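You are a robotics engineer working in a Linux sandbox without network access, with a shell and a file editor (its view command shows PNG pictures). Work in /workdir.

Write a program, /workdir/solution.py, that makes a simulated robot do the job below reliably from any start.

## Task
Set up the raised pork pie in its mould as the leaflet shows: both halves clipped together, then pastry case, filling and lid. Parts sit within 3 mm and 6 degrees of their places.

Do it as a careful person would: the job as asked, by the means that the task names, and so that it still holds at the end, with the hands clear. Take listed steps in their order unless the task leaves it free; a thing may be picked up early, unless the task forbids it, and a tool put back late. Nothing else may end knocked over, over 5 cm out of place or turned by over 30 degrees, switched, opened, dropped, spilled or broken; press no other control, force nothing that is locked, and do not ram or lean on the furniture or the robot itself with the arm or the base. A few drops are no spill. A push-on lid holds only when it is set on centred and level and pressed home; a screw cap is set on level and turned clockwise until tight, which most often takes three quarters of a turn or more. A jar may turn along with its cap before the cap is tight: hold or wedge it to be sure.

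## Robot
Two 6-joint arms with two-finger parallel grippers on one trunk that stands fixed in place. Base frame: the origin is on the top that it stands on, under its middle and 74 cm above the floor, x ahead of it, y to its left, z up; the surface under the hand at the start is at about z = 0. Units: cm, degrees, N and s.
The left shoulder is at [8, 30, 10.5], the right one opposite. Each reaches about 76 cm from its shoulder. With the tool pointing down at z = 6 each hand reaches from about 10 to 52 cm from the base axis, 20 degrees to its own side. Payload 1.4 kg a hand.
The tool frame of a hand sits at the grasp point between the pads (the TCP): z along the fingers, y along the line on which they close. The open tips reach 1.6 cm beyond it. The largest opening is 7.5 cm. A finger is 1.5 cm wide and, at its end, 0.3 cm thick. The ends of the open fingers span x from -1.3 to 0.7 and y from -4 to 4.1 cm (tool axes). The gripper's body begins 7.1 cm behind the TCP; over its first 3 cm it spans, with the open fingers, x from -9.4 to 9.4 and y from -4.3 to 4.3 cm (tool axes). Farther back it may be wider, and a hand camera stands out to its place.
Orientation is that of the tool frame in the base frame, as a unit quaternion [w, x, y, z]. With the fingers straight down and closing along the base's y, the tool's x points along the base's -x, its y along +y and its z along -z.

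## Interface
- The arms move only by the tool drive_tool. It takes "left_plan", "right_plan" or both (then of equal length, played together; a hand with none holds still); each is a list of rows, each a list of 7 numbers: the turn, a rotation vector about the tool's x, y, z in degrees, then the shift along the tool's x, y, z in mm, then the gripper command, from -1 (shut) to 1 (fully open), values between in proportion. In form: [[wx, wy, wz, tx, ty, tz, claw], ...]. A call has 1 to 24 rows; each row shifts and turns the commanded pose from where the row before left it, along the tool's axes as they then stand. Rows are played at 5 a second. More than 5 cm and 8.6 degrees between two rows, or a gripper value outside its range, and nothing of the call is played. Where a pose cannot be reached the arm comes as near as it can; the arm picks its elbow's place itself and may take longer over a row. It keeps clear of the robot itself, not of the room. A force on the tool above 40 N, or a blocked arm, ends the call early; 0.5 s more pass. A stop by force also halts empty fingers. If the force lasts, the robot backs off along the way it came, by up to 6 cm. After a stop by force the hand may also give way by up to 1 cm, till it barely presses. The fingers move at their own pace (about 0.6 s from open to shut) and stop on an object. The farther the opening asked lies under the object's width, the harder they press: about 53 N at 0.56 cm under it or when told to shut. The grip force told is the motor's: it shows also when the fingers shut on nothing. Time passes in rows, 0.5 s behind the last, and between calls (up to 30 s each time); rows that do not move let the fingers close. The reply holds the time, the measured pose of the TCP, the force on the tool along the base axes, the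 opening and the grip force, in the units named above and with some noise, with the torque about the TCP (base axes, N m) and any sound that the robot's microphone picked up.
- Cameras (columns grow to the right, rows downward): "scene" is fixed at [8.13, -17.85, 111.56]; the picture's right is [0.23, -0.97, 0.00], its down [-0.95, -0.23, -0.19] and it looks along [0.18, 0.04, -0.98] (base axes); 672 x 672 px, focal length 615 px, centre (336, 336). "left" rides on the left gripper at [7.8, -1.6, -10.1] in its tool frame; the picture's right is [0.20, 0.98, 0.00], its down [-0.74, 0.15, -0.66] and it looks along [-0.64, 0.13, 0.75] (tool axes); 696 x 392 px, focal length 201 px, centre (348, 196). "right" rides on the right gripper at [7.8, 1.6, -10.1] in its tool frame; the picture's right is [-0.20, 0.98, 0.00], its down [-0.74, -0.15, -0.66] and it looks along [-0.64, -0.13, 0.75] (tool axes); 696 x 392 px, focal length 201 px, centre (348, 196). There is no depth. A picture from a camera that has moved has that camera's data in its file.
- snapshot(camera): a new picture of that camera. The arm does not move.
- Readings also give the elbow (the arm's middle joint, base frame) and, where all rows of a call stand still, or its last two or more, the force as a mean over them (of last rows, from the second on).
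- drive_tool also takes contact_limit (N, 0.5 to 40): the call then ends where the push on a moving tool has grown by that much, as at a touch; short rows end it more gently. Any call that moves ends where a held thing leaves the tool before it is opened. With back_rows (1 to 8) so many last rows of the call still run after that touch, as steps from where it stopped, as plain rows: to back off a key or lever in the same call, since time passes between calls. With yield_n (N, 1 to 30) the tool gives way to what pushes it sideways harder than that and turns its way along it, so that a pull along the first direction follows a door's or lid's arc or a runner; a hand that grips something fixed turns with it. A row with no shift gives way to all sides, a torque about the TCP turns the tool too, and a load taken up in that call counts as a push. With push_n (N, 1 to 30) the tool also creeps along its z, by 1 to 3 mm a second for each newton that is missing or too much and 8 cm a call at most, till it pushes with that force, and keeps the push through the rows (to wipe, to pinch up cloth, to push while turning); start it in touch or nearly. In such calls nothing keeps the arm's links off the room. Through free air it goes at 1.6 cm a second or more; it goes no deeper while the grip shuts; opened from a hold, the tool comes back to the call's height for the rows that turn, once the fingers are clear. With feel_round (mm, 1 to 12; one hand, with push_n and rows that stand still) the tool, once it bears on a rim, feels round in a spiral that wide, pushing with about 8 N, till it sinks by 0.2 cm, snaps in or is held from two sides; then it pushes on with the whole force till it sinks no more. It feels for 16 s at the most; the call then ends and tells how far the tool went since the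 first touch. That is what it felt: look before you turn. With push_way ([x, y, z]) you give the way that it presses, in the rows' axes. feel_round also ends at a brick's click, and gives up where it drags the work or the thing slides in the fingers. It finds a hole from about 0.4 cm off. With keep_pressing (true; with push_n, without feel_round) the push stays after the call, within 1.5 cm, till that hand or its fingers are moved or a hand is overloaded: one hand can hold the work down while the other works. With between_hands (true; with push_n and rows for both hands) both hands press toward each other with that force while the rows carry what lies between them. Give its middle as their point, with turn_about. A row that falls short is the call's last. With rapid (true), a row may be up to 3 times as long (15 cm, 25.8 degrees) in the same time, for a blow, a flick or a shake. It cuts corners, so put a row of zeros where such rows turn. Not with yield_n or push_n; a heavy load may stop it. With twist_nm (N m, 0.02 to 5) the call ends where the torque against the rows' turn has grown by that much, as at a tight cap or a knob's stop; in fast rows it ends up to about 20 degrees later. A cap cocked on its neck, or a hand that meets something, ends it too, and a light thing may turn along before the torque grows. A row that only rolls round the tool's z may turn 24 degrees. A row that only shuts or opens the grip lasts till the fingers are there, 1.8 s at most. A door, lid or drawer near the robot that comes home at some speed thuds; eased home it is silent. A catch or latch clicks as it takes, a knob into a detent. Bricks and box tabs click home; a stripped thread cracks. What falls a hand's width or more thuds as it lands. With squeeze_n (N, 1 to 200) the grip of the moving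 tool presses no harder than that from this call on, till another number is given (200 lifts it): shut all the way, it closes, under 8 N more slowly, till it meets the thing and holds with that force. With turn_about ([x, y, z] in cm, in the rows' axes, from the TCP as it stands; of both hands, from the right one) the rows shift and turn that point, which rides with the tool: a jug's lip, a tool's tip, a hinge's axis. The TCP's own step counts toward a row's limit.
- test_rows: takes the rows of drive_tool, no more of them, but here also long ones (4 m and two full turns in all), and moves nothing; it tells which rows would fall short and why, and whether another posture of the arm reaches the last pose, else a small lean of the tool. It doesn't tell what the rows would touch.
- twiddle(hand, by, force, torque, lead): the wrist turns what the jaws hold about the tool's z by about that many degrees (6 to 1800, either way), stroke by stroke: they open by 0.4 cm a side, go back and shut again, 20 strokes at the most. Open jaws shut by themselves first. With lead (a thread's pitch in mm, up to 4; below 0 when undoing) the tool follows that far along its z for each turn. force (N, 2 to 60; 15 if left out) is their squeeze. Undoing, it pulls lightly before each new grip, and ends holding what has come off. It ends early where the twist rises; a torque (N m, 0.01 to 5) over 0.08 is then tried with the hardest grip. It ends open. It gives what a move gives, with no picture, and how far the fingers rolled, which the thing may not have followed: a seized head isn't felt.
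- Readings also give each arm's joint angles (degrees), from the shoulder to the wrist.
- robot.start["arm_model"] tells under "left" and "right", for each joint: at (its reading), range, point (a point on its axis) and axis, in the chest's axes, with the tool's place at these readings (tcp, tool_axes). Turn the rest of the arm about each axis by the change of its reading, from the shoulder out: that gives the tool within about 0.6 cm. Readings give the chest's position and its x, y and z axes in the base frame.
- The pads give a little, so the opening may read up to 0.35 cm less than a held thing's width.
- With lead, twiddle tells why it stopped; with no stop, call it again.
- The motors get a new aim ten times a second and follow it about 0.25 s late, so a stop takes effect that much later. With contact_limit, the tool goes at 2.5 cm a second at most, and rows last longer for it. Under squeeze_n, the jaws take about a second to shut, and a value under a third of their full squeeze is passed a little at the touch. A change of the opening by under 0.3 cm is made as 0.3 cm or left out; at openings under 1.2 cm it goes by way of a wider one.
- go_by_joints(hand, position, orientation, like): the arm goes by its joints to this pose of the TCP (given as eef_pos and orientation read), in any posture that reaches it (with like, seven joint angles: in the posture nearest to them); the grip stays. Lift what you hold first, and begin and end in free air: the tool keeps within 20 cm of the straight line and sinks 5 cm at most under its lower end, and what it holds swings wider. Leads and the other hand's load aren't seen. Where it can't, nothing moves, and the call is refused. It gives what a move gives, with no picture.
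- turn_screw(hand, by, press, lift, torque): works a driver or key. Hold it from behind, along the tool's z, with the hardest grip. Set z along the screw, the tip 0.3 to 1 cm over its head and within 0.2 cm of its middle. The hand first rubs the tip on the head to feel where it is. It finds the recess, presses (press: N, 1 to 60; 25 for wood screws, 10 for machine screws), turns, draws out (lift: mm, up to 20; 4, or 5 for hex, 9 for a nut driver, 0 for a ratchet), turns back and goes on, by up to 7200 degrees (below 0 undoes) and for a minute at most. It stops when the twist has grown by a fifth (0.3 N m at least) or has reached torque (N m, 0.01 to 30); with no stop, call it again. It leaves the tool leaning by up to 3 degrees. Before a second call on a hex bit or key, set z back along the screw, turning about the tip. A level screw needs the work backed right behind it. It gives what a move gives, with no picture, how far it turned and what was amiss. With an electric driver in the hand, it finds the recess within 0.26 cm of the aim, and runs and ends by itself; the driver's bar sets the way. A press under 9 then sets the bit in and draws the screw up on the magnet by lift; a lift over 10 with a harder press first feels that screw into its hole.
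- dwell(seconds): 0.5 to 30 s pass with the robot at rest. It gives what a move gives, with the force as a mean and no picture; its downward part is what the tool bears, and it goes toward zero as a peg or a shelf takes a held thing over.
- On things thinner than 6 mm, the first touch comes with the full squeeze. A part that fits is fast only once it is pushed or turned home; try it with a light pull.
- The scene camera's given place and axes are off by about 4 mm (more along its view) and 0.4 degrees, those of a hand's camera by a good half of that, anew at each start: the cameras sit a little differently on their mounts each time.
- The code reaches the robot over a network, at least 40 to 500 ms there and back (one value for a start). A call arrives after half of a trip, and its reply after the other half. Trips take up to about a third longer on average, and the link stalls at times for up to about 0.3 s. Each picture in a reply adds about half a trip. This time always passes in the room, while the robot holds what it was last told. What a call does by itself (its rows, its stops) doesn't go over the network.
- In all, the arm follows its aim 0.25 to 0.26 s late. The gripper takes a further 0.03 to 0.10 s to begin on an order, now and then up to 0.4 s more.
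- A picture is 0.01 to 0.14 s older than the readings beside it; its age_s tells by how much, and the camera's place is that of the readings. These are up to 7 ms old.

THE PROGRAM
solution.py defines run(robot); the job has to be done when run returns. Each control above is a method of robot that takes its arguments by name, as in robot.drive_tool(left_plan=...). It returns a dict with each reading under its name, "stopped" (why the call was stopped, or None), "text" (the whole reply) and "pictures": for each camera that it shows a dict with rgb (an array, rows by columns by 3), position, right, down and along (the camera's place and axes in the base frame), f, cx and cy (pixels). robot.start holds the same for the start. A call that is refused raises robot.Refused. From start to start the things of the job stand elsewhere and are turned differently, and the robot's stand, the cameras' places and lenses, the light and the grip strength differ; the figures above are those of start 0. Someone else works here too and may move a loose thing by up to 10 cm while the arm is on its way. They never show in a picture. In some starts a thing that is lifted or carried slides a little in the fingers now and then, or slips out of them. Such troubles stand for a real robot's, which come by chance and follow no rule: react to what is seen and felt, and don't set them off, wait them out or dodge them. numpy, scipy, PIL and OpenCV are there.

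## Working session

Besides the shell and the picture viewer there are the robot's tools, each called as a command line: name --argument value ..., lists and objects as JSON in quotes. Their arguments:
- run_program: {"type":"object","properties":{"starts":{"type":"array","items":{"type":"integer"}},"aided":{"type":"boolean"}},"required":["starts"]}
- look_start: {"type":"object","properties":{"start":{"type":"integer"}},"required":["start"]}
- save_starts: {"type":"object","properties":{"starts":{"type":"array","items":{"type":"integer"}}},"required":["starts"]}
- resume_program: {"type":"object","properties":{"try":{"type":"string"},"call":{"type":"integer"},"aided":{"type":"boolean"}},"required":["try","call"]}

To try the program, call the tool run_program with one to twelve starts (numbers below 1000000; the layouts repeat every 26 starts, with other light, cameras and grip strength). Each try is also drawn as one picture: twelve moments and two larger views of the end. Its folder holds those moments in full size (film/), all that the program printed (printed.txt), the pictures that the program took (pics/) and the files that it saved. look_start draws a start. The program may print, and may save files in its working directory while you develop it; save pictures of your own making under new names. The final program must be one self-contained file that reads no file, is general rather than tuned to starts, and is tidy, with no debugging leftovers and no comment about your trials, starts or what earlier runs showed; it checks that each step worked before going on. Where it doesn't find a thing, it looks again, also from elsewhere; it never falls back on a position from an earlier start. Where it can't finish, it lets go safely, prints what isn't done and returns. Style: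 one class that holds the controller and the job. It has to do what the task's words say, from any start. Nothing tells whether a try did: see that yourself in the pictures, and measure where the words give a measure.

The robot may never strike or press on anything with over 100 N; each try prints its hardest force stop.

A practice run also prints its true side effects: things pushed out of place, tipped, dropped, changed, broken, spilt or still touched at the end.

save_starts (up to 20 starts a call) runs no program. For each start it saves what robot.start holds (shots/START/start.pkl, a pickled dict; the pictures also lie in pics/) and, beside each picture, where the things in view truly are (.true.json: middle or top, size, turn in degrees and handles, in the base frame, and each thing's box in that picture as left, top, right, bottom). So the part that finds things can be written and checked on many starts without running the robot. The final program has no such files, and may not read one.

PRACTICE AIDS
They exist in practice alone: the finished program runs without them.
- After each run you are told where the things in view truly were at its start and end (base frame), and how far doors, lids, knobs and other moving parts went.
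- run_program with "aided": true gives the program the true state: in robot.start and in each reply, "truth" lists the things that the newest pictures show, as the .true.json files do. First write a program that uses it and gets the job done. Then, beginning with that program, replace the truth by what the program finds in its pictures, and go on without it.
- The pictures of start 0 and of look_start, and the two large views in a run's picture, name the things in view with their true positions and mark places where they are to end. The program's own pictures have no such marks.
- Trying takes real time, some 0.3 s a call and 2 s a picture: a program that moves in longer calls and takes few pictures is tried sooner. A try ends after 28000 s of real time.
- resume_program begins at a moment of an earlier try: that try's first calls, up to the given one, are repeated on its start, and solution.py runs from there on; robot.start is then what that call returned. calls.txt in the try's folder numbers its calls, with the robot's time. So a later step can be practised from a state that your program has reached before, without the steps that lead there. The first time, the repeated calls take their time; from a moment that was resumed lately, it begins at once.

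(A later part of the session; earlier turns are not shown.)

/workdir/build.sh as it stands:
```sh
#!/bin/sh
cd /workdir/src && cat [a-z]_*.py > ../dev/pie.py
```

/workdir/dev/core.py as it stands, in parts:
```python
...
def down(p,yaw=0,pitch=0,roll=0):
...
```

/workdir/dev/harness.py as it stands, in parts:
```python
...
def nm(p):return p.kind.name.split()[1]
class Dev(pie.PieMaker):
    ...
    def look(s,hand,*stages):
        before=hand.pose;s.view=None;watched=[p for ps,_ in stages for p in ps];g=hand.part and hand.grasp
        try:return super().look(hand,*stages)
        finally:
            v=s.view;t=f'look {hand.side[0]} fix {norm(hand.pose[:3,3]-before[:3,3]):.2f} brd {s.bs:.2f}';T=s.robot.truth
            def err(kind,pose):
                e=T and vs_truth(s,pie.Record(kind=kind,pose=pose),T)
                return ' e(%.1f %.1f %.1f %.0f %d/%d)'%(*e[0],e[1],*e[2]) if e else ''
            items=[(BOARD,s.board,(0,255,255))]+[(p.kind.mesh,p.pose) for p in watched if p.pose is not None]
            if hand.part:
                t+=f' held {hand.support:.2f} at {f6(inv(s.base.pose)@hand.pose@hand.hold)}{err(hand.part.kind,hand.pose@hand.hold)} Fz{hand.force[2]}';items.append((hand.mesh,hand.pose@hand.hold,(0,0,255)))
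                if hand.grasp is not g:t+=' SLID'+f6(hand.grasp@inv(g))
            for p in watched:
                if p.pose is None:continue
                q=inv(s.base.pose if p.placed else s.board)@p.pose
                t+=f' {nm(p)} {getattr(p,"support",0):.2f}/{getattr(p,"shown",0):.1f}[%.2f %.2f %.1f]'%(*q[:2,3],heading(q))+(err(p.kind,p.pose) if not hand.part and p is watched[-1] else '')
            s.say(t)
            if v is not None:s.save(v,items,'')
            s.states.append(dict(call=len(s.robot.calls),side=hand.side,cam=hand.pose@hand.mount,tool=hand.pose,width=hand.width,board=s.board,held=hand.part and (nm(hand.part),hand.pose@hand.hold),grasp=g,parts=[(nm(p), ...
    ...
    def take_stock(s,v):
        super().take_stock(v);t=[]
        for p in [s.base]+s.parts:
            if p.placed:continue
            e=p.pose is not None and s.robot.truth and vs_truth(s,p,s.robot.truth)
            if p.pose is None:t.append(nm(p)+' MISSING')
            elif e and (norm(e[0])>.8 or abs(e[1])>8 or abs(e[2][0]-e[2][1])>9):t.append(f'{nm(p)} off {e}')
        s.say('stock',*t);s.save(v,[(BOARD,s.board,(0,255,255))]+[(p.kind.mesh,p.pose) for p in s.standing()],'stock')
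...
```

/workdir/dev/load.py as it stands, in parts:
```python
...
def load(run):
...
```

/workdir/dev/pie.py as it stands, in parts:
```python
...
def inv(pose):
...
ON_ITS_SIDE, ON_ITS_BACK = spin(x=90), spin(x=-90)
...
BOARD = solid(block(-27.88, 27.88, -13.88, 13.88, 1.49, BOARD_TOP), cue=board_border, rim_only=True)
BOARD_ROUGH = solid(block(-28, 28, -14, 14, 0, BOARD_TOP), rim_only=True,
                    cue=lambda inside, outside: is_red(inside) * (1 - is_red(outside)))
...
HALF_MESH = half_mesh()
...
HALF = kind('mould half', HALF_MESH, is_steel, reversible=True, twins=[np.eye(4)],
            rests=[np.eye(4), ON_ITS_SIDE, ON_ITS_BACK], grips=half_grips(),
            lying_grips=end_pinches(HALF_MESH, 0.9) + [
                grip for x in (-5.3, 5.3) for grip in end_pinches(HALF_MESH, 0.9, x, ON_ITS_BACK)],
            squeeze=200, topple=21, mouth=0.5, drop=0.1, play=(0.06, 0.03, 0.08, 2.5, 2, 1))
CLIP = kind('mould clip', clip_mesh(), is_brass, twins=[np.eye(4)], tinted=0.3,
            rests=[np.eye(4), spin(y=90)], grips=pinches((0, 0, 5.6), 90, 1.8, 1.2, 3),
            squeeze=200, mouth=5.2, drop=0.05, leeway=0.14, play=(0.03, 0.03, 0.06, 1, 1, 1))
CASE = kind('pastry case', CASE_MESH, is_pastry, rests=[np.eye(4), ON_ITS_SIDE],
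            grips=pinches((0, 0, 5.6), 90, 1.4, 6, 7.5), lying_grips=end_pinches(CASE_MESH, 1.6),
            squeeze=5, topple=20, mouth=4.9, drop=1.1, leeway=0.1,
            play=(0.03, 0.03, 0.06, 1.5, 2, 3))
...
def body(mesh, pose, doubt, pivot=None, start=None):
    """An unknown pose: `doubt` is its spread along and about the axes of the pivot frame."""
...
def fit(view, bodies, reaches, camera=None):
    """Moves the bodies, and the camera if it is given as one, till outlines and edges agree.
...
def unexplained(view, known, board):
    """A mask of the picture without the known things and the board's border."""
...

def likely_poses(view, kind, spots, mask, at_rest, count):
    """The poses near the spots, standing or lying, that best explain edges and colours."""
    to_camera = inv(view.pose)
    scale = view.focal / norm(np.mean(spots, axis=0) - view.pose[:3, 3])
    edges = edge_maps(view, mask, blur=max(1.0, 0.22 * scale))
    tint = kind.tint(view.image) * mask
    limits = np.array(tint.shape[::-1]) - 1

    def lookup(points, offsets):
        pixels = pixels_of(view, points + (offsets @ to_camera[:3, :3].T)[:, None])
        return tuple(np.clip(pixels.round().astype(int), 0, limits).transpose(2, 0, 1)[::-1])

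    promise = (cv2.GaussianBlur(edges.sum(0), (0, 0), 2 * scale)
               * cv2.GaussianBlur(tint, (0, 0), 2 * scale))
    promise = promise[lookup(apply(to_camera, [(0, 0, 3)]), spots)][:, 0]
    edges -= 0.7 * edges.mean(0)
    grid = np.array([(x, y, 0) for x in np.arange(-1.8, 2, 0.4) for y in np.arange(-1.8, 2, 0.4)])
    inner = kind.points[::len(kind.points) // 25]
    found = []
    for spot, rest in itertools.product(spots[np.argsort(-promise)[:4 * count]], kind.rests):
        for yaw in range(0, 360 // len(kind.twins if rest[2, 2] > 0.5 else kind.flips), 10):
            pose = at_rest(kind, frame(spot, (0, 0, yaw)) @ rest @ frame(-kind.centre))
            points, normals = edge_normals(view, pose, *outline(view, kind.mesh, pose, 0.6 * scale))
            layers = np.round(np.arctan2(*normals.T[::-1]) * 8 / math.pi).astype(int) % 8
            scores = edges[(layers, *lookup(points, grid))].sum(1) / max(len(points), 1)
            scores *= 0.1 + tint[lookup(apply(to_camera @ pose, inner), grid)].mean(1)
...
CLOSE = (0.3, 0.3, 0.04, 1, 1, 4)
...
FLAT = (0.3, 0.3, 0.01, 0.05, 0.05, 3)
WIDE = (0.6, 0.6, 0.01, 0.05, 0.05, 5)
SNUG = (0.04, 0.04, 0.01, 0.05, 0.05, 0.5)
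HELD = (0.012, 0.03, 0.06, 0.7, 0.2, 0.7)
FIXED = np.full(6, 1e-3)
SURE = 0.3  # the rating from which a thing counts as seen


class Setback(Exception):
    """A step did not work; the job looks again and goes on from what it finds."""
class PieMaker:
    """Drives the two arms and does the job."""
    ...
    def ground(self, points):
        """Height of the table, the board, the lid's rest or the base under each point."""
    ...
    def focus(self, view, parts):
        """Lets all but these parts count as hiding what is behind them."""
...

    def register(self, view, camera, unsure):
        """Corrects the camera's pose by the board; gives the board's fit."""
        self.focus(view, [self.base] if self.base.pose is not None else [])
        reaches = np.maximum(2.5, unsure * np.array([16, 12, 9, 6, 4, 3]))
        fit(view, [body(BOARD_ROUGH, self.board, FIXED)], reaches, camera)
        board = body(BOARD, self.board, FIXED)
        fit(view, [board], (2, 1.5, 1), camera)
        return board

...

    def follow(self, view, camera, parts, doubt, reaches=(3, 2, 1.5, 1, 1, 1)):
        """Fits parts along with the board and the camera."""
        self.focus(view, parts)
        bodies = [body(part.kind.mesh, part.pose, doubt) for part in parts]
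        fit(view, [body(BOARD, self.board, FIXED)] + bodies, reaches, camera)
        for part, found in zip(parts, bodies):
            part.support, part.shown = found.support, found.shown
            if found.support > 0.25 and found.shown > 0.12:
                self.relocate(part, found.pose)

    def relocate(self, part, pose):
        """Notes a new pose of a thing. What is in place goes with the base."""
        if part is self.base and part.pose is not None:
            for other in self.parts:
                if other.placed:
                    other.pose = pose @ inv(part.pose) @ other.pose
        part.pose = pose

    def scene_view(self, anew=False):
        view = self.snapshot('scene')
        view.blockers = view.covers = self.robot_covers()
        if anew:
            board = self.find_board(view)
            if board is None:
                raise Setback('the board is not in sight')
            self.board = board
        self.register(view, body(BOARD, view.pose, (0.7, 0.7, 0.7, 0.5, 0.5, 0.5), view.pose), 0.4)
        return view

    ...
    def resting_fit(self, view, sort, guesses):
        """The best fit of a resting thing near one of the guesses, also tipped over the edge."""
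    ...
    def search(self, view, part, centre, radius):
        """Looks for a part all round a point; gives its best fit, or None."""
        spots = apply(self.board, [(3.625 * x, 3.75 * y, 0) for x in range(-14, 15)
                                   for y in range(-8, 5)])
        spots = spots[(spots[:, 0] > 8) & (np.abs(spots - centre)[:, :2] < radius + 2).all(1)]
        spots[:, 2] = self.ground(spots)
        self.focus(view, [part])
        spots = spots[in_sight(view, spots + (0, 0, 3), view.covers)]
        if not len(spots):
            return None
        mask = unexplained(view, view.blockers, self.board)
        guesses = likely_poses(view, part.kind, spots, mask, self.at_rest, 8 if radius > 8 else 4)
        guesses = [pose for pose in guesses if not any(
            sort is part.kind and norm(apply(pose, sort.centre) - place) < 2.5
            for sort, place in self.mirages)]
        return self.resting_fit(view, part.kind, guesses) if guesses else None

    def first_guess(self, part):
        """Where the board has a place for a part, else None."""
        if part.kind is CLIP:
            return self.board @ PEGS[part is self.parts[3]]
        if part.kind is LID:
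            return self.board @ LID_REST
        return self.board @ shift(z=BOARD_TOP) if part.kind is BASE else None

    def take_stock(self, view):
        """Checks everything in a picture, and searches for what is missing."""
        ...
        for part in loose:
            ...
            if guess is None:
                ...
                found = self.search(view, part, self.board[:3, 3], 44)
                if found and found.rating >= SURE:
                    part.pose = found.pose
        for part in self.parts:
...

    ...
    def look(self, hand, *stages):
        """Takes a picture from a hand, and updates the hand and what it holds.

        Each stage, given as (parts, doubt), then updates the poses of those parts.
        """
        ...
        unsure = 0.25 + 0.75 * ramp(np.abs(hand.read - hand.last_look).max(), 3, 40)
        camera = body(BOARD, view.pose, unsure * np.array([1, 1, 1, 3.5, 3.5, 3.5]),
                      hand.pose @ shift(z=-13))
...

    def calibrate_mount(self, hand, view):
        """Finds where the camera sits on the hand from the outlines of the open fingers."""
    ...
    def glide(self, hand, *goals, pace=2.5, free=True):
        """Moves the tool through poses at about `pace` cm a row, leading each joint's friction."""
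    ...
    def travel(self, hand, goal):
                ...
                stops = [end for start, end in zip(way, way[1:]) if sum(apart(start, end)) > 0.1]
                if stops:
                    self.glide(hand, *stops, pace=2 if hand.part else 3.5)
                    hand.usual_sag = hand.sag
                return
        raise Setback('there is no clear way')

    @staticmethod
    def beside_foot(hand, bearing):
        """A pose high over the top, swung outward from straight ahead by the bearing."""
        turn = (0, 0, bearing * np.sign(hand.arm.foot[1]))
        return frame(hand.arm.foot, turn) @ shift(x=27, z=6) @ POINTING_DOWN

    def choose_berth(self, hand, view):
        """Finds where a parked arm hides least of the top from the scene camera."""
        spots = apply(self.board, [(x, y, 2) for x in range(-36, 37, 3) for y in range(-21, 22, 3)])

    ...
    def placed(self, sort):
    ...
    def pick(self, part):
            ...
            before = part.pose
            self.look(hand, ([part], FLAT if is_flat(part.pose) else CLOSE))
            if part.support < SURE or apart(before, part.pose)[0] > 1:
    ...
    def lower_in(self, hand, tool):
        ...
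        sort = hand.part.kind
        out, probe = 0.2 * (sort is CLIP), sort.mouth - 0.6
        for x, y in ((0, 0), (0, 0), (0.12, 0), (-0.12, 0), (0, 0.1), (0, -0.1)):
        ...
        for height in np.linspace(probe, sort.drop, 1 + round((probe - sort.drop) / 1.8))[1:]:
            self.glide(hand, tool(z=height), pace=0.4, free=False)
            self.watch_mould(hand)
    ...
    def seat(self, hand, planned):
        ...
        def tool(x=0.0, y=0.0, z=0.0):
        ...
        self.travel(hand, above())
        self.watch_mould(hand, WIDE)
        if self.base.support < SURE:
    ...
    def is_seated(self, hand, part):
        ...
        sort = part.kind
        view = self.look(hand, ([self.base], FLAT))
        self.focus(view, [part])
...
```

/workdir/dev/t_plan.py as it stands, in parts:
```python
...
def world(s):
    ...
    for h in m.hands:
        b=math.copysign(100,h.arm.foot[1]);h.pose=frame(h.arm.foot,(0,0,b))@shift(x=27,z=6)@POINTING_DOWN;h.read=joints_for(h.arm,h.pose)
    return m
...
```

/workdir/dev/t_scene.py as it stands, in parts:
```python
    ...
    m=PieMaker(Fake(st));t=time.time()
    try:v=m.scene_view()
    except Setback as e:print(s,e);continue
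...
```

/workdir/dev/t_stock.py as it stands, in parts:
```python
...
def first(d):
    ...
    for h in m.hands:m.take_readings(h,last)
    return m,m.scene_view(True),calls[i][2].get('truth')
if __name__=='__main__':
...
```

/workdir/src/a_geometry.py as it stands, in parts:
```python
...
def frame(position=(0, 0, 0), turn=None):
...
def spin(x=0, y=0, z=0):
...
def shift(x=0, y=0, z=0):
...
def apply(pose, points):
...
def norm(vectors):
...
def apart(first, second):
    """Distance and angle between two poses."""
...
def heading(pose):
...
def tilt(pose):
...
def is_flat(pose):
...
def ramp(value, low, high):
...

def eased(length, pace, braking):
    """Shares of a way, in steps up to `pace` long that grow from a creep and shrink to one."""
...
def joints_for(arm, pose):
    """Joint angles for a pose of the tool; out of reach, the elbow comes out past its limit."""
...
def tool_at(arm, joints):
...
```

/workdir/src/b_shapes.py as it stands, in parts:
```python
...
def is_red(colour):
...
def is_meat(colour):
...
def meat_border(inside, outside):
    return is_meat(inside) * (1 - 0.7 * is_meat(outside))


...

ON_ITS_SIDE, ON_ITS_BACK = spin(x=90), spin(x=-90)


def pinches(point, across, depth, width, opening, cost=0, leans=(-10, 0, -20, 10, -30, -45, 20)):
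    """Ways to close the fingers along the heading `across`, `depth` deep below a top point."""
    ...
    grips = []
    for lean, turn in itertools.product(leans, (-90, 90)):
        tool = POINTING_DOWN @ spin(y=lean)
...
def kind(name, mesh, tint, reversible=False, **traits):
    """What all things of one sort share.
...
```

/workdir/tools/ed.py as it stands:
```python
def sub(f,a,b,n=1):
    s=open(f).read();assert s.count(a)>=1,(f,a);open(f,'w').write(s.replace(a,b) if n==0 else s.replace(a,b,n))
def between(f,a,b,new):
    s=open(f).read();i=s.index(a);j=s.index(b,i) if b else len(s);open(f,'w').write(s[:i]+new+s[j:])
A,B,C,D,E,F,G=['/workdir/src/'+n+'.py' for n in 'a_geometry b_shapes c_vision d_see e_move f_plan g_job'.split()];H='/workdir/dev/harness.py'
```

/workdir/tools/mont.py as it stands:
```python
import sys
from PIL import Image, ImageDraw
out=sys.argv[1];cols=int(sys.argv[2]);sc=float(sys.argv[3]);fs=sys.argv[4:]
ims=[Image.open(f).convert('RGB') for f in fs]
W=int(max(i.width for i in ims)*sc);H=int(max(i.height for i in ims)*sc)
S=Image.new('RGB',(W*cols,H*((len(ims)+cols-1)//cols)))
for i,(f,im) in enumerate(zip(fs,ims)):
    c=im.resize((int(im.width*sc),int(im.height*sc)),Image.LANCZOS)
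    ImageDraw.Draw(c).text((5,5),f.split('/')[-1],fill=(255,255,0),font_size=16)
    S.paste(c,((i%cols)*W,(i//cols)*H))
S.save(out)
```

View /tmp/m.png

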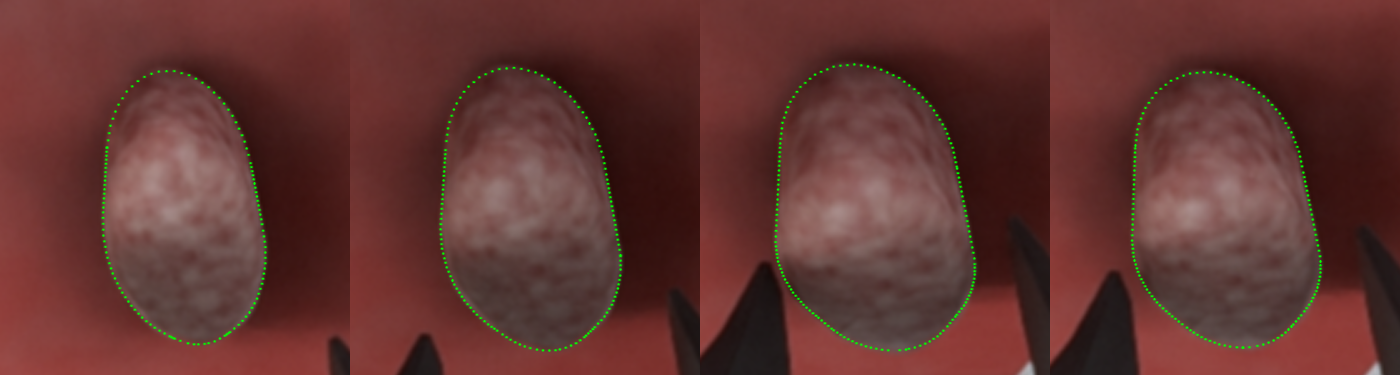

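```bash
cd /workdir && PYTHONPATH=tools python3 - <<'E'
from ed import *
sub(B,'''    return is_meat(inside) * (1 - 0.7 * is_meat(outside))
''','''    paler = ramp((inside[..., 1] + 8) / (outside[..., 1] + 8), 1.08, 1.3)
    return np.maximum(is_meat(inside) * (1 - 0.7 * is_meat(outside)), paler * is_red(outside))
''')
sub(B,'leans=(-10, 0, -20, 10, -30, -45, 20))','leans=LEANS)')
sub(B,'''ON_ITS_SIDE, ON_ITS_BACK = spin(x=90), spin(x=-90)
''','''ON_ITS_SIDE, ON_ITS_BACK = spin(x=90), spin(x=-90)
LEANS = (-10, 0, -20, 10, -30, -45, 20, 32)
''')
sub(B,'''cost=0, leans=LEANS):''','cost=0):')
sub(B,'itertools.product(leans, (-90, 90))','itertools.product(LEANS, (-90, 90))')
sub(C,'def likely_poses(view, kind, spots, mask, at_rest, count):','def likely_poses(view, kind, spots, spacing, mask, at_rest, count):')
sub(C,'''    grid = np.array([(x, y, 0) for x in np.arange(-1.8, 2, 0.4) for y in np.arange(-1.8, 2, 0.4)])
''','''    grid = square_grid(spacing / 2, 0.4)
''')
sub(A,'''def eased(''','''def square_grid(half, step):
    marks = np.arange(-half, half + step / 2, step)
    return np.array([(x, y, 0) for x in marks for y in marks])


def eased(''')
between(D,'''        mask = unexplained(view, view.blockers, self.board)
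''','    def first_guess','''        mask, best = unexplained(view, view.blockers, self.board), None
        for spacing in (3.6, 1.2):
            guesses = likely_poses(view, part.kind, spots, spacing, mask, self.at_rest,
                                   8 if radius > 8 else 4)
            guesses = [pose for pose in guesses if not self.is_mirage(part.kind, pose)]
            if not guesses:
                break
            found = self.resting_fit(view, part.kind, guesses)
            best = found if not best or found.rating > best.rating else best
            if best.rating > 0.48:
                break
            spots = np.vstack([apply(pose, part.kind.centre) + square_grid(1.2, 1.2)
                               for pose in guesses[:3 if radius > 8 else 1]])
            spots[:, 2] = self.ground(spots)
        return best

    def is_mirage(self, sort, pose):
        return any(other is sort and norm(apply(pose, sort.centre) - place) < 2.5
                   for other, place in self.mirages)

''')
sub(D,'''                if found and found.rating >= SURE:
                    part.pose = found.pose''','''                if found and found.rating >= LIKELY:
                    part.pose = found.pose''')
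sub(D,'''SURE = 0.3  # the rating from which a thing counts as seen
''','''SURE, LIKELY = 0.3, 0.37  # ratings from which a thing counts as seen: where expected, and anywhere
NEAR, FAR, EXACT = (3, 2, 1.5, 1, 1, 1), (8, 6, 4, 3, 2, 1.5, 1, 1, 1), (1.5, 1, 1)  # edge searches, px
''')
sub(D,'''HELD = (0.012, 0.03, 0.06, 0.7, 0.2, 0.7)
''','')
between(D,'    def follow(self','    def relocate','''    def follow(self, view, parts, doubt, searches):
        """Fits parts along with the board and the camera, by the best of some edge searches."""
        self.focus(view, parts)
        start, tries = view.pose, []
        for reaches in searches:
            view.pose = view.camera.pose = start
            bodies = [body(part.kind.mesh, part.pose, doubt) for part in parts]
            bodies.append(body(BOARD, self.board, FIXED))
            fit(view, bodies, reaches, view.camera)
            tries.append((sum(one.support for one in bodies), view.pose, bodies))
        _, view.pose, bodies = max(tries, key=lambda entry: entry[0])
        view.camera.pose = view.pose
        for part, found in zip(parts, bodies):
            part.support, part.shown = found.support, found.shown
            if found.support > 0.25 and found.shown > 0.12:
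                self.relocate(part, found.pose)

''')
between(D,'    def register(self','    def follow','''    def register(self, view, unsure):
        """Corrects the camera's pose by the board; gives the board's fit."""
        self.focus(view, [self.base] if self.base.pose is not None else [])
        reaches = np.maximum(2.5, unsure * np.array([16, 12, 9, 6, 4, 3]))
        fit(view, [body(BOARD_ROUGH, self.board, FIXED)], reaches, view.camera)
        board = body(BOARD, self.board, FIXED)
        fit(view, [board], (2, 1.5, 1), view.camera)
        return board

    def pin_down(self, view):
        """The board's long edges leave the camera free along them; the mould pins it down."""
        marks = [self.base] + [part for part in self.parts if part.placed]
        self.focus(view, marks)
        found, tries = view.pose, []
        for along in np.arange(-3, 3.1, 0.6):
            view.pose = view.camera.pose = frame(along * self.board[:3, 0]) @ found
            bodies = [body(part.kind.mesh, part.pose, SNUG) for part in marks]
            bodies.append(body(BOARD, self.board, FIXED))
            fit(view, bodies, (4, 2.5, 1.5, 1), view.camera)
            merit = sum((one.agreement - 0.25).sum() for one in bodies)
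            tries.append((merit - 3 * apart(found, view.pose)[0] ** 2, view.pose))
        view.pose = view.camera.pose = max(tries, key=lambda entry: entry[0])[1]

''')
sub(D,'''        self.register(view, body(BOARD, view.pose, (0.7, 0.7, 0.7, 0.5, 0.5, 0.5), view.pose), 0.4)
''','''        view.camera = body(BOARD, view.pose, (0.7, 0.7, 0.7, 0.5, 0.5, 0.5), view.pose)
        self.register(view, 0.4)
''')
between(D,'''        camera = body(BOARD, view.pose, unsure *''','    def calibrate_mount','''        view.camera = body(BOARD, view.pose, unsure * np.array([1, 1, 1, 3.5, 3.5, 3.5]),
                           hand.pose @ shift(z=-13))
        if self.register(view, unsure).support > SURE:
            hand.last_look = hand.read
        if unsure > 0.5 and self.base.pose is not None and norm((hand.pose - self.base.pose)[:2, 3]) < 11:
            self.pin_down(view)
        for parts, doubt, searches in stages:
            if parts:
                self.follow(view, parts, doubt, searches)
        self.locate(hand, view.pose @ inv(hand.mount))
        return view

    @staticmethod
    def locate(hand, pose):
        """Notes where the tool truly is."""
        hand.pose, hand.offset = pose, joints_for(hand.arm, pose) - hand.read

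    def watch_mould(self, hand, anew=False):
        """Looks from a hand at the base, and at the halves and the case if they are on it."""
        self.look(hand, ([self.base], WIDE, [NEAR, FAR]) if anew else ([self.base], FLAT, [NEAR]),
                  (self.placed(HALF) + self.placed(CASE), SNUG, [EXACT]))

    @staticmethod
    def on_its_own(part):
        """The stage of a look that follows one loose part."""
        return [part], FLAT if is_flat(part.pose) else CLOSE, [NEAR, FAR]

''')
sub(D,'Each stage, given as (parts, doubt), then','Each stage, given as (parts, doubt, searches), then')
sub(D,'''        self.relocate(part, found.pose)
        return found
''','''        self.relocate(part, found.pose)
        self.follow(view, *self.on_its_own(part))
        self.locate(hand, view.pose @ inv(hand.mount))
        return found
''')
sub(G,'self.look(hand, ([part], FLAT if is_flat(part.pose) else CLOSE))','self.look(hand, self.on_its_own(part))',0)
sub(G,'self.watch_mould(hand, WIDE)','self.watch_mould(hand, anew=True)',0)
sub(G,'self.look(hand, ([self.base], FLAT))','self.look(hand, ([self.base], FLAT, [NEAR]))')
sub(E,'''                if stops:
                    self.glide(hand, *stops, pace=2 if hand.part else 3.5)
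                    hand.usual_sag = hand.sag
                return
        raise Setback('there is no clear way')
''','''                if stops:
                    self.sweep(hand, stops)
                return
        raise Setback('there is no clear way')

    def sweep(self, hand, stops):
        """Makes a long move, over which the tool tends to stay as far from its reading as it was."""
        def error():
            return (hand.pose - tool_at(hand.arm, hand.read))[:3, 3]

        before = error()
        self.glide(hand, *stops, pace=2 if hand.part else 3.5)
        self.locate(hand, frame((before - error()) * (0.5, 0.5, 0.8)) @ hand.pose)
        hand.usual_sag = hand.sag
''')
sub(H,'for ps,_ in stages','for ps,*_ in stages')
sub(H,"norm(e[0])>.8 or","norm(e[0])>1.4 or")
sub(H,"t.append(f'{nm(p)} off {e}')","t.append(f'{nm(p)} off {e[0].round(0)} {e[1]:.0f} {e[2]}')")
sub('/workdir/dev/t_scene.py','m.scene_view()','m.scene_view(True)')
sub('/workdir/dev/t_scene.py','>.9 or','>1.4 or')
sub('/workdir/dev/t_plan.py','b=math.copysign(100','b=math.copysign(100')
E
./build.sh; awk '$1>=128 && $1<=146' runs/024_start2/dev.log | grep -v "stay" | sed 's/SLID[^]]*]//; s/  */ /g' | cut -c1-220; cd dev;  export OMP_NUM_THREADS=1; python3 t_stock.py '024_start[12]'; python3 t_x.py >/dev/null 2>&1; python3 t_plan.py 2
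```

```text
128 look r fix 0.76 brd 0.88 held 0.55 at [7.51 -0.07 6.91|-0.6 -0.1 -0.3] e(0.1 0.1 0.0 -1 1/0) Fz-0.6 base 0.74/0.3[0.03 -0.04 -0.1] half 0.74/0.5[0.06 -0.07 -179.8] half 0.65/0.5[0.00 0.04 0.1]
129 glide r 1 [ 29. -32. 14.] miss [-0.07 -0. -0.05]
130 look r fix 0.10 brd 0.87 held 0.54 at [6.30 -0.05 6.94|-0.3 -0.1 -0.1] e(0.1 0.1 0.0 -1 0/0) Fz0.5 base 0.74/0.4[0.01 -0.05 0.0] half 0.70/0.5[0.07 -0.07 -179.8] half 0.60/0.5[-0.00 0.04 0.1]
131 glide r 1 [ 29. -32. 13.] miss [-0.22 -0.09 0.04]
132 look r fix 0.10 brd 0.87 held 0.58 at [6.36 -0.16 6.10|1.1 -0.4 0.7] e(0.1 0.1 -0.0 -1 1/2) Fz-0.7 base 0.68/0.4[0.06 -0.03 -0.0] half 0.68/0.5[0.08 -0.07 -179.9] half 0.62/0.5[0.00 0.04 0.2]
133 nudge J2 0.00(-0.35) J3 0.00(+0.28) J4 0.00(-0.36) J6 2.92(-0.12)
134 look r fix 0.07 brd 0.87 held 0.53 at [6.40 0.14 6.12|1.9 -0.3 -2.2] e(0.0 0.1 0.0 -1 2/2) Fz-0.6 base 0.73/0.4[0.03 -0.05 0.2] half 0.70/0.5[0.08 -0.07 -179.9] half 0.62/0.5[-0.00 0.04 0.1]
135 nudge J2 3.34(+0.18) J6 0.00(+0.18)
136 look r fix 0.08 brd 0.87 held 0.55 at [6.37 0.00 4.87|-1.4 0.2 -2.0] e(0.1 0.1 -0.0 -1 1/1) Fz-0.2 base 0.76/0.3[0.05 -0.03 -0.1] half 0.72/0.5[0.08 -0.07 -179.9] half 0.67/0.5[0.00 0.05 0.1]
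137 glide r 1 [ 29. -32. 10.] miss [ 0.01 -0.03 0.12]
138 look r fix 0.07 brd 0.86 held 0.52 at [5.96 0.02 3.49|0.5 3.6 0.1] e(0.1 0.2 0.1 -1 4/1) Fz-0.6 base 0.73/0.3[0.05 -0.03 -0.1] half 0.54/0.5[0.08 -0.05 -179.8] half 0.59/0.5[0.01 0.03 0.3]
139 glide r 1 [ 29. -32. 9.] miss [ 0.06 -0.01 -0.16]
140 look r fix 0.04 brd 0.85 held 0.53 at [6.22 0.08 1.73|0.2 0.2 -0.2] e(0.1 0.2 0.0 -1 0/4) Fz0.0 base 0.74/0.2[0.03 -0.07 0.2] half 0.53/0.5[0.09 -0.03 -179.8] half 0.58/0.4[-0.00 0.03 0.2]
141 glide r 1 [ 29. -32. 7.] miss [0.02 0.07 0.04]
142 look r fix 0.03 brd 0.87 held 0.48 at [6.09 0.02 0.40|0.1 0.3 0.3] e(0.0 0.2 0.0 -1 0/4) Fz0.5 base 0.53/0.2[0.03 -0.06 0.1] half 0.53/0.5[0.08 -0.03 -179.6] half 0.60/0.4[0.00 0.02 0.3]
143 nudge J1 0.00(-0.19) J2 0.42(-0.32) J4 0.00(-0.16) J5 0.00(+0.15)
144 fingers 2.4 -> 2.45 0.1 N
145 glide r 1 [ 29. -32. 11.] miss [0.19 0.01 0.06]
146 look r fix 0.05 brd 0.84 base 0.75/0.3[0.06 -0.07 0.1] e(-0.1 -0.1 -0.1 0 0/0)
146 SEATED clip False s0.49 0.37 1.4 [6.52 0.02 0.30|0.0 0.0 -1.4] TRUE hal(0.1 -0.05 0.0 0/0) hal(0 0.05 0.0 0/0) cli(0.15 0 0.0 1/0) cli(0.45 0.1 0.0 1/0)
146 SETBACK the mould clip is 0.4 cm and 1 degrees off its place
024_start1 19s 0.84 0.61 0.66 0.64 0.55 0.69 0.53 0.69 | 
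024_start2 17s 0.86 0.58 0.58 0.79 0.61 0.68 0.65 | filling MISSING
2 0s half:r2 half:r2 clip:r4 clip:r3 case:r3 filling:r5* filling:r3 lid:r2
```

```bash
cd /workdir && PYTHONPATH=tools python3 - <<'E'
from ed import *
sub(G,'self.glide(hand, tool(z=height), pace=0.4, free=False)','self.glide(hand, tool(out, 0, height), pace=0.4, free=False)')
sub(G,'out, probe = 0.2 * (sort is CLIP)','out, probe = 0.25 * (sort is CLIP)')
E
./build.sh; cd dev; export OMP_NUM_THREADS=1; (timeout 560 python3 t_scene.py $(seq 0 2 39) > /tmp/a.txt &); timeout 560 python3 t_scene.py $(seq 1 2 39) > /tmp/b.txt; sleep 15; sort -n /tmp/a.txt /tmp/b.txt | sed 's/0\././g' | cut -c1-170
```

```text
0 17s .89 .59 .60 .59 .57 .69 .72 | filling MISSING
1 20s .84 .61 .66 .66 .53 .70 .58 .69 | 
2 21s .86 .58 .58 .79 .68 .33 | clip MISSING; filling MISSING
3 20s .71 .60 .63 .52 .51 .41 | clip MISSING; case [-1.4  -.5   .17] -67 (90, 0) r.51; filling MISSING
4 16s .91 .63 .67 .83 .61 .71 .61 .69 | 
5 22s .37 .61 .61 .61 .56 .55 .71 | case MISSING
6 17s .91 .58 .60 .69 .62 .68 .57 .69 | 
7 18s .86 .61 .63 .68 .57 .68 .71 | filling MISSING
8 18s .75 .63 .70 .56 .53 .78 .66 .73 | filling [-.07  .56  .04] -16 (50, 23) r.66
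9 21s .86 .65 .65 .56 .66 .61 .67 | half MISSING
10 18s .91 .53 .53 .58 .62 .74 .74 | half [ 3.62  .15 -1.5 ] 180 (0, 0) r.53; filling MISSING
11 21s .90 .62 .61 .63 .57 .70 .69 | filling MISSING
12 29s .76 .67 .68 .57 .54 .39 | clip MISSING; filling MISSING; lid [12.7  1.56 -.8 ] 34 (0, 0) r.39
13 17s .90 .61 .70 .69 .61 .76 .74 | filling MISSING
14 16s .88 .63 .66 .79 .61 .75 .63 .64 | 
15 17s .82 .63 .66 .68 .69 .70 .63 .72 | 
16 17s .91 .65 .65 .65 .55 .74 .60 .71 | 
17 18s .91 .60 .64 .80 .56 .74 .67 | filling MISSING
18 21s .90 .62 .64 .58 .49 .68 .65 | filling MISSING
19 19s .88 .56 .61 .65 .62 .69 .56 .64 | 
20 21s .88 .51 .68 .72 .74 .59 .68 | half [  4.66 -14.94   .82] -107 (60, 0) r.51; clip MISSING
21 22s .88 .62 .55 .52 .55 .53 .72 | half MISSING
22 20s .91 .66 .67 .71 .42 .74 .70 | filling MISSING
23 21s .88 .47 .59 .69 .59 .69 .58 .61 | half [  2.97 -22.5    .82] 22 (60, 0) r.47
24 18s .90 .71 .74 .70 .58 .74 .75 | filling MISSING
25 26s .81 .61 .62 .67 .42 .21 | clip MISSING; case [-.92 -.27  .17] -4 (90, 0) r.42; filling MISSING; lid [13.55 -2.03 -.8 ] -48 (0, 0) r.21
26 18s .91 .61 .63 .61 .54 .73 .68 | filling MISSING
27 22s .90 .70 .31 .71 .74 .51 .67 | half MISSING
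28 18s .90 .67 .68 .81 .58 .72 .72 | filling MISSING
29 20s .51 .62 .63 .67 .80 .55 .58 .70 | 
30 18s .90 .66 .71 .59 .51 .73 .62 .70 | 
31 20s .30 .62 .65 .65 .59 .59 .69 | case MISSING
32 18s .89 .56 .60 .70 .68 .66 .61 .69 | 
33 20s .89 .72 .64 .59 .56 .72 .70 .73 | 
34 19s .76 .62 .65 .62 .56 .76 .67 .78 | filling [ 1.38  .12 -.04] 78 (90, 23) r.67
35 21s .81 .39 .63 .69 .56 .62 .54 .70 | half [ 8.91 -6.65 -1.85] 129 (88, 0) r.39
36 18s .92 .50 .60 .64 .63 .72 .41 .71 | half [ 3.56 -.05 -1.5 ] -180 (0, 0) r.50
37 22s .92 .48 .67 .64 .59 .75 .75 | half [ 3.71 -.19 -1.5 ] 179 (0, 0) r.48; filling MISSING
38 26s .62 .41 .61 .60 .55 .28 | half [  3.61 -11.4   -1.66] 6 (110, 0) r.41; clip MISSING; filling MISSING; lid [12.83 1.64 -.8 ] 49 (0, 0) r.28
39 17s .91 .60 .63 .72 .56 .72 .70 | filling MISSING
```

```bash
cd /workdir && python3 tools/mont.py /tmp/m.png 3 0.55 /tmp/sc_{10,20,23,35,37,9}.png
```

```text
(no output)
```

View /tmp/m.png

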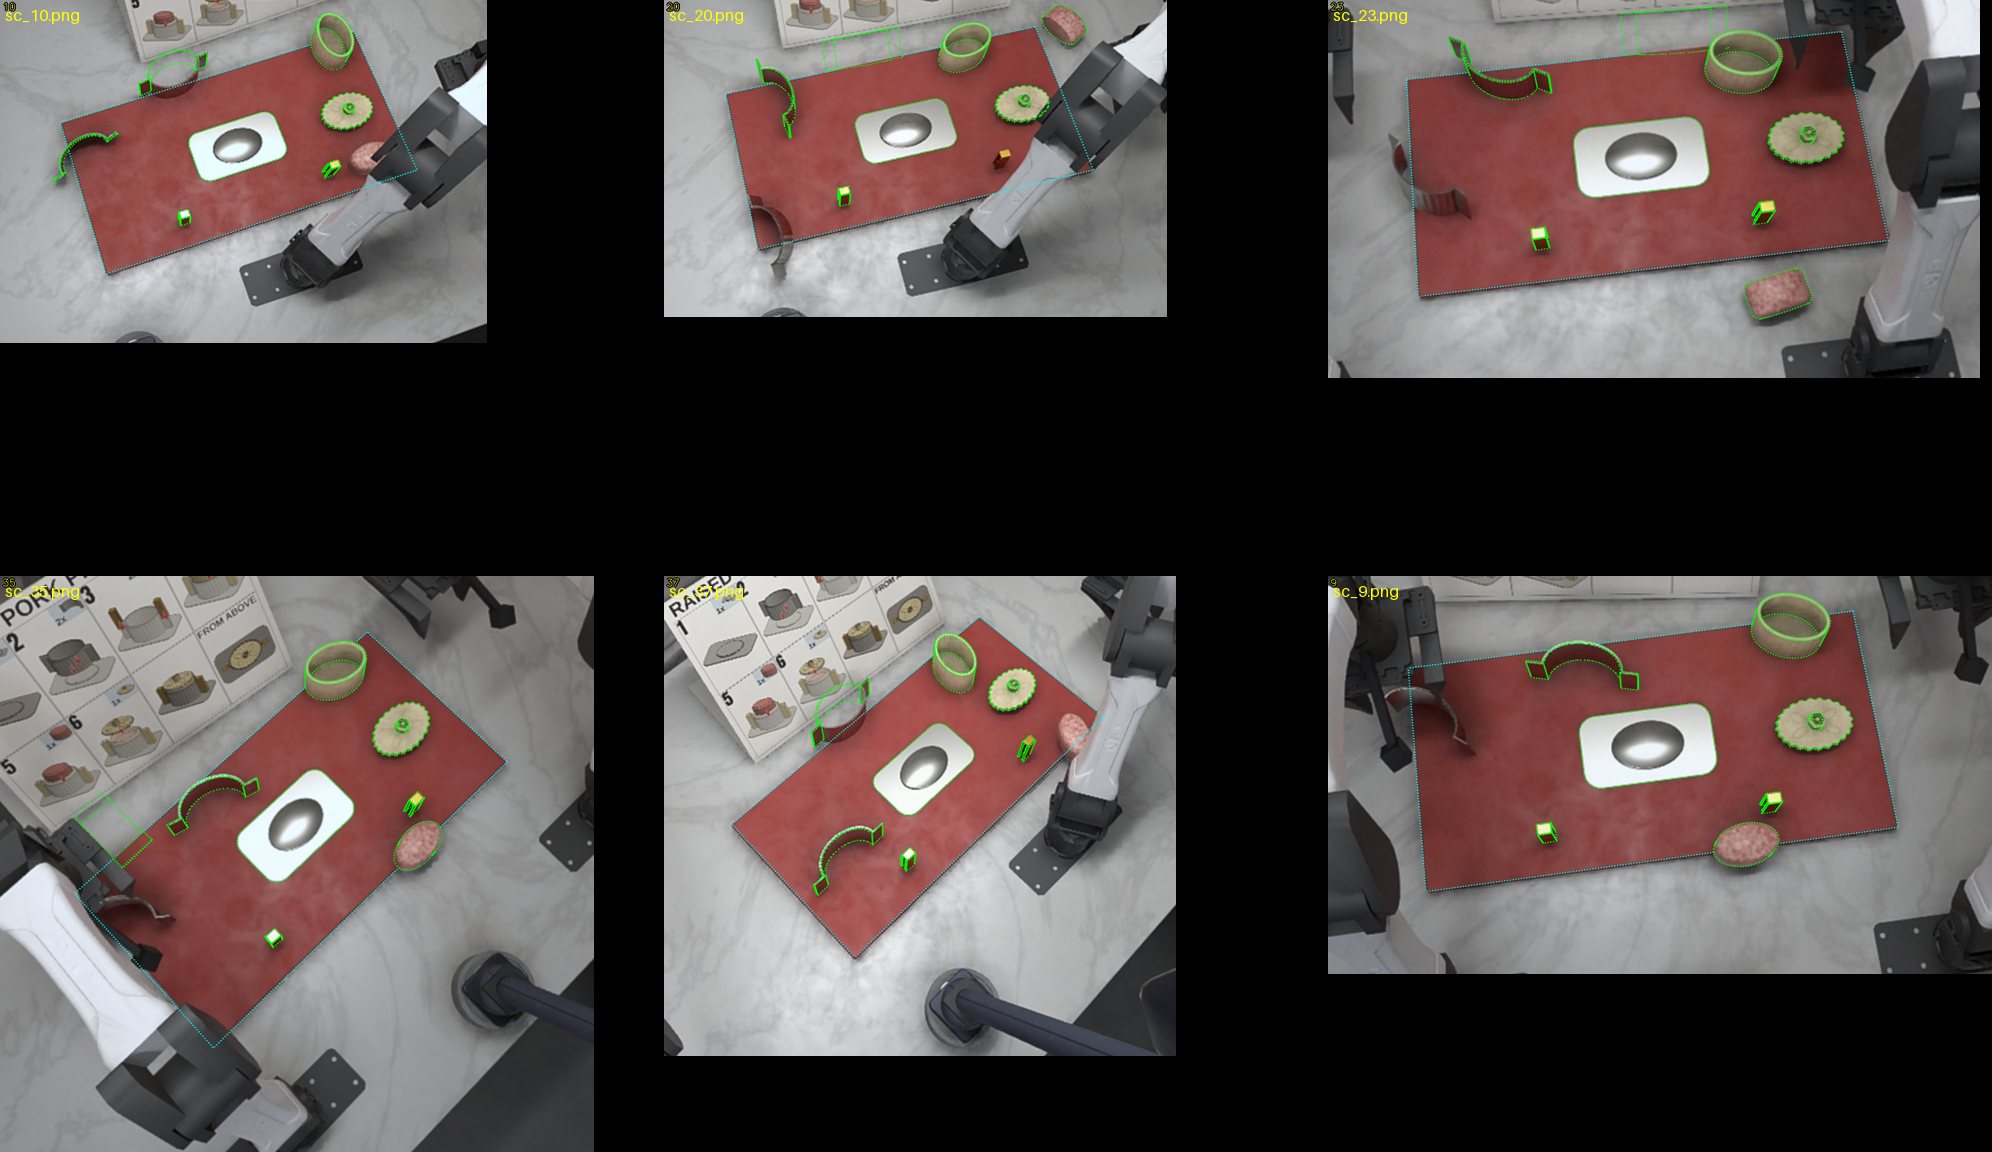

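save_starts --starts '[43,44,46,47,49,50,53,57,62,63,65,69,70,72,73,75,76,79,83,88]'

```text
shots/43: start.pkl, pics/000_scene.true.json, pics/000_right.true.json, pics/000_left.true.json
shots/44: start.pkl, pics/000_scene.true.json, pics/000_right.true.json, pics/000_left.true.json
shots/46: start.pkl, pics/000_scene.true.json, pics/000_right.true.json, pics/000_left.true.json
shots/47: start.pkl, pics/000_scene.true.json, pics/000_right.true.json, pics/000_left.true.json
shots/49: start.pkl, pics/000_scene.true.json, pics/000_right.true.json, pics/000_left.true.json
shots/50: start.pkl, pics/000_scene.true.json, pics/000_right.true.json, pics/000_left.true.json
shots/53: start.pkl, pics/000_scene.true.json, pics/000_right.true.json, pics/000_left.true.json
shots/57: start.pkl, pics/000_scene.true.json, pics/000_right.true.json, pics/000_left.true.json
shots/62: start.pkl, pics/000_scene.true.json, pics/000_right.true.json, pics/000_left.true.json
shots/63: start.pkl, pics/000_scene.true.json, pics/000_right.true.json, pics/000_left.true.json
shots/65: start.pkl, pics/000_scene.true.json, pics/000_right.true.json, pics/000_left.true.json
shots/69: start.pkl, pics/000_scene.true.json, pics/000_right.true.json, pics/000_left.true.json
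shots/70: start.pkl, pics/000_scene.true.json, pics/000_right.true.json, pics/000_left.true.json
shots/72: start.pkl, pics/000_scene.true.json, pics/000_right.true.json, pics/000_left.true.json
shots/73: start.pkl, pics/000_scene.true.json, pics/000_right.true.json, pics/000_left.true.json
shots/75: start.pkl, pics/000_scene.true.json, pics/000_right.true.json, pics/000_left.true.json
shots/76: start.pkl, pics/000_scene.true.json, pics/000_right.true.json, pics/000_left.true.json
shots/79: start.pkl, pics/000_scene.true.json, pics/000_right.true.json, pics/000_left.true.json
shots/83: start.pkl, pics/000_scene.true.json, pics/000_right.true.json, pics/000_left.true.json
shots/88: start.pkl, pics/000_scene.true.json, pics/000_right.true.json, pics/000_left.true.json
```

```bash
cd /workdir/dev && export OMP_NUM_THREADS=1 && cat > t_x.py <<'E'
import sys,pickle,json,time,pie
from dbg import *
class Fake:
    def __init__(s,st):s.start=st
    def snapshot(s,camera):return s.start
old=pie.likely_poses
for s in (10,37,20,23):
    st=pickle.load(open(f'../shots/{s}/start.pkl','rb'));th=json.load(open(f'../shots/{s}/pics/000_scene.true.json'))['things']
    m=PieMaker(Fake(st));v=m.scene_view(True);pie.likely_poses=old;m.take_stock(v);p=m.parts[0];p.pose=None
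    print(s,[(t['centre'],t['yaw'],t['tilt']) for t in th if 'half' in t['name']])
    def lp(*a):
        g=old(*a)
        for q in g:
            f=m.resting_fit(v,HALF,[q]);print('  ',apply(q,HALF_MESH.middle).round(1),'%.0f %.0f'%(heading(q),tilt(q)),'->',apply(f.pose,HALF_MESH.middle).round(1),'%.0f %.0f'%(heading(f.pose),tilt(f.pose)),'%.2f'%f.rating)
        return g
    pie.likely_poses=lp;m.search(v,p,m.board[:3,3],44)
E
python3 t_x.py
```

```text
10 [([36.4, -1.0, 3.8], -69.0, 19), ([42.8, -20.6, 4.1], 98.0, 0)]
   [ 45.3 -29.1   4.7] 85 59 -> [ 46.3 -29.3   1.7] 85 90 0.33
   [ 45.3 -26.7   4.7] 85 59 -> [ 45.7 -26.9   2.4] 89 107 0.33
   [ 45.5 -19.8   4.1] -81 0 -> [ 46.2 -19.9   2.6] -82 0 0.52
   [ 45.3 -21.9   4.7] 85 59 -> [ 46.2 -22.2   1.7] 87 90 0.34
   [ 45.3 -20.2   4.7] 85 59 -> [ 45.5 -20.2   2.4] 90 107 0.39
   [ 45.2 -31.4   4.2] -104 41 -> [ 46.4 -31.6   3.1] -103 27 0.34
   [ 45.7 -31.5   4.4] 90 53 -> [ 45.9 -31.4   1.6] 90 90 0.34
   [ 45.3 -31.1   4.6] 94 73 -> [ 45.9 -31.4   1.6] 90 90 0.34
37 [([27.2, -3.0, 4.1], -90.0, 0), ([42.9, -18.6, 4.1], 95.0, 0)]
   [ 45.5 -20.2   2.7] 108 62 -> [ 46.1 -20.5   1.8] 108 90 0.38
   [ 45.5 -17.8   3.8] 71 22 -> [ 46.3 -18.    2.6] 71 0 0.38
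   [ 45.3 -18.1   4.1] -90 0 -> [ 46.3 -18.5   2.6] -87 0 0.48
   [45.6 -7.   3.8] 61 18 -> [45.3 -7.2  2.6] 64 0 0.40
   [ 45.5 -19.4   2.7] 72 62 -> [ 46.  -19.8   1.7] 68 90 0.43
   [ 45.5 -18.9   3.8] 109 21 -> [ 46.8 -19.4   2.6] 113 0 0.36
   [ 45.4 -29.    3.8] 109 21 -> [ 44.7 -29.3   3.6] 112 16 0.42
   [ 45.3 -16.1   4.1] -90 0 -> [ 46.4 -16.    2.6] -92 0 0.35
   [ 46.8 -18.4   1.6] 70 90 -> [ 46.7 -18.3   1.6] 68 90 0.44
   [ 45.8 -18.3   2.6] -90 0 -> [ 46.2 -18.4   2.6] -86 0 0.48
   [ 46.  -20.4   2.3] 97 73 -> [ 46.2 -20.6   1.6] 102 90 0.35
   [ 46.  -20.    1.6] 70 90 -> [ 45.9 -20.    2. ] 66 90 0.39
   [ 44.7 -19.1   3.5] -115 53 -> [ 45.2 -19.4   2.3] -112 107 0.36
   [ 47.3 -18.4   2.6] 80 0 -> [ 47.1 -18.5   2.6] 78 0 0.40
   [ 47.3 -18.1   4.1] 40 0 -> [ 48.2 -18.3   2.6] 37 0 0.35
   [ 43.7 -18.4   2.6] 100 0 -> [ 43.8 -18.3   2.7] 92 111 0.28
20 [([16.5, -2.4, 3.9], -174.0, 20), ([39.2, -8.3, 4.1], -169.0, 0)]
   [ 44.1 -27.7   4.7] 84 59 -> [ 45.1 -27.8   2.5] 81 107 0.18
   [23.7 -2.2  4.1] 0 0 -> [23.9 -1.9  4.1] 1 0 0.30
   [ 44.1 -31.3   4.7] 84 59 -> [ 44.9 -31.3   2.5] 87 110 0.24
   [ 44.1 -24.    4.7] 84 59 -> [ 44.1 -24.    4.9] 83 60 0.50
   [ 44.5 -18.8   4.7] 84 59 -> [ 45.9 -18.7   2.4] 88 108 0.27
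   [15.8 -4.3  3.7] -179 12 -> [16.1 -4.5  3.8] -175 15 0.39
   [ 44.  -33.7   4.7] 84 59 -> [ 44.9 -33.8   2.5] 87 110 0.24
   [23.7 -5.2  4.1] 180 0 -> [23.6 -5.2  4.1] 179 0 0.20
23 [([32.9, 19.6, 3.8], 43.0, 15), ([45.8, 9.5, 4.1], 61.0, 0)]
   [48.6 -8.   4.7] 85 59 -> [49.8 -8.3  2.5] 84 108 0.14
   [49.  -2.8  4.7] 85 59 -> [50.1 -2.8  2.4] 86 108 0.18
   [ 48.7 -12.5   4.7] 85 59 -> [ 48.6 -12.6   4.9] 83 60 0.47
   [ 48.7 -10.5   4.7] 85 59 -> [ 48.7 -10.7   4.9] 83 60 0.41
   [33.1 19.6  4.1] 40 0 -> [33.3 19.6  4.1] 41 0 0.31
   [49.1 -5.2  4.4] 90 53 -> [50.3 -5.   2.4] 89 107 0.15
   [ 48.5 -11.5   4.2] -95 41 -> [ 48.6 -11.6   4.3] -88 37 0.23
   [50.7 -7.2  3.8] 109 21 -> [51.8 -7.   2.6] 106 0 0.21
   [48.5 -1.8  4.8] 88 35 -> [49.9 -1.5  2.6] 92 0 0.16
   [48.5 -4.2  4.8] 88 35 -> [49.9 -4.   2.6] 92 0 0.13
   [ 49.1 -11.8   3.3] -97 34 -> [ 50.  -12.    2.5] -99 108 0.16
   [48.7 -7.4  4.5] -77 45 -> [48.8 -7.4  4.2] -79 43 0.24
   [ 48.3 -11.8   4.4] -104 44 -> [ 47.  -12.3   4.1] -110 0 0.17
   [48.7 -7.3  4.5] -102 46 -> [50.5 -7.7  2.4] -102 108 0.20
   [49.5 -0.9  3.9] -96 40 -> [49.5 -1.   4. ] -91 60 0.45
   [49.5 -2.9  3.3] -98 36 -> [50.6 -2.9  2.6] -96 0 0.19
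```

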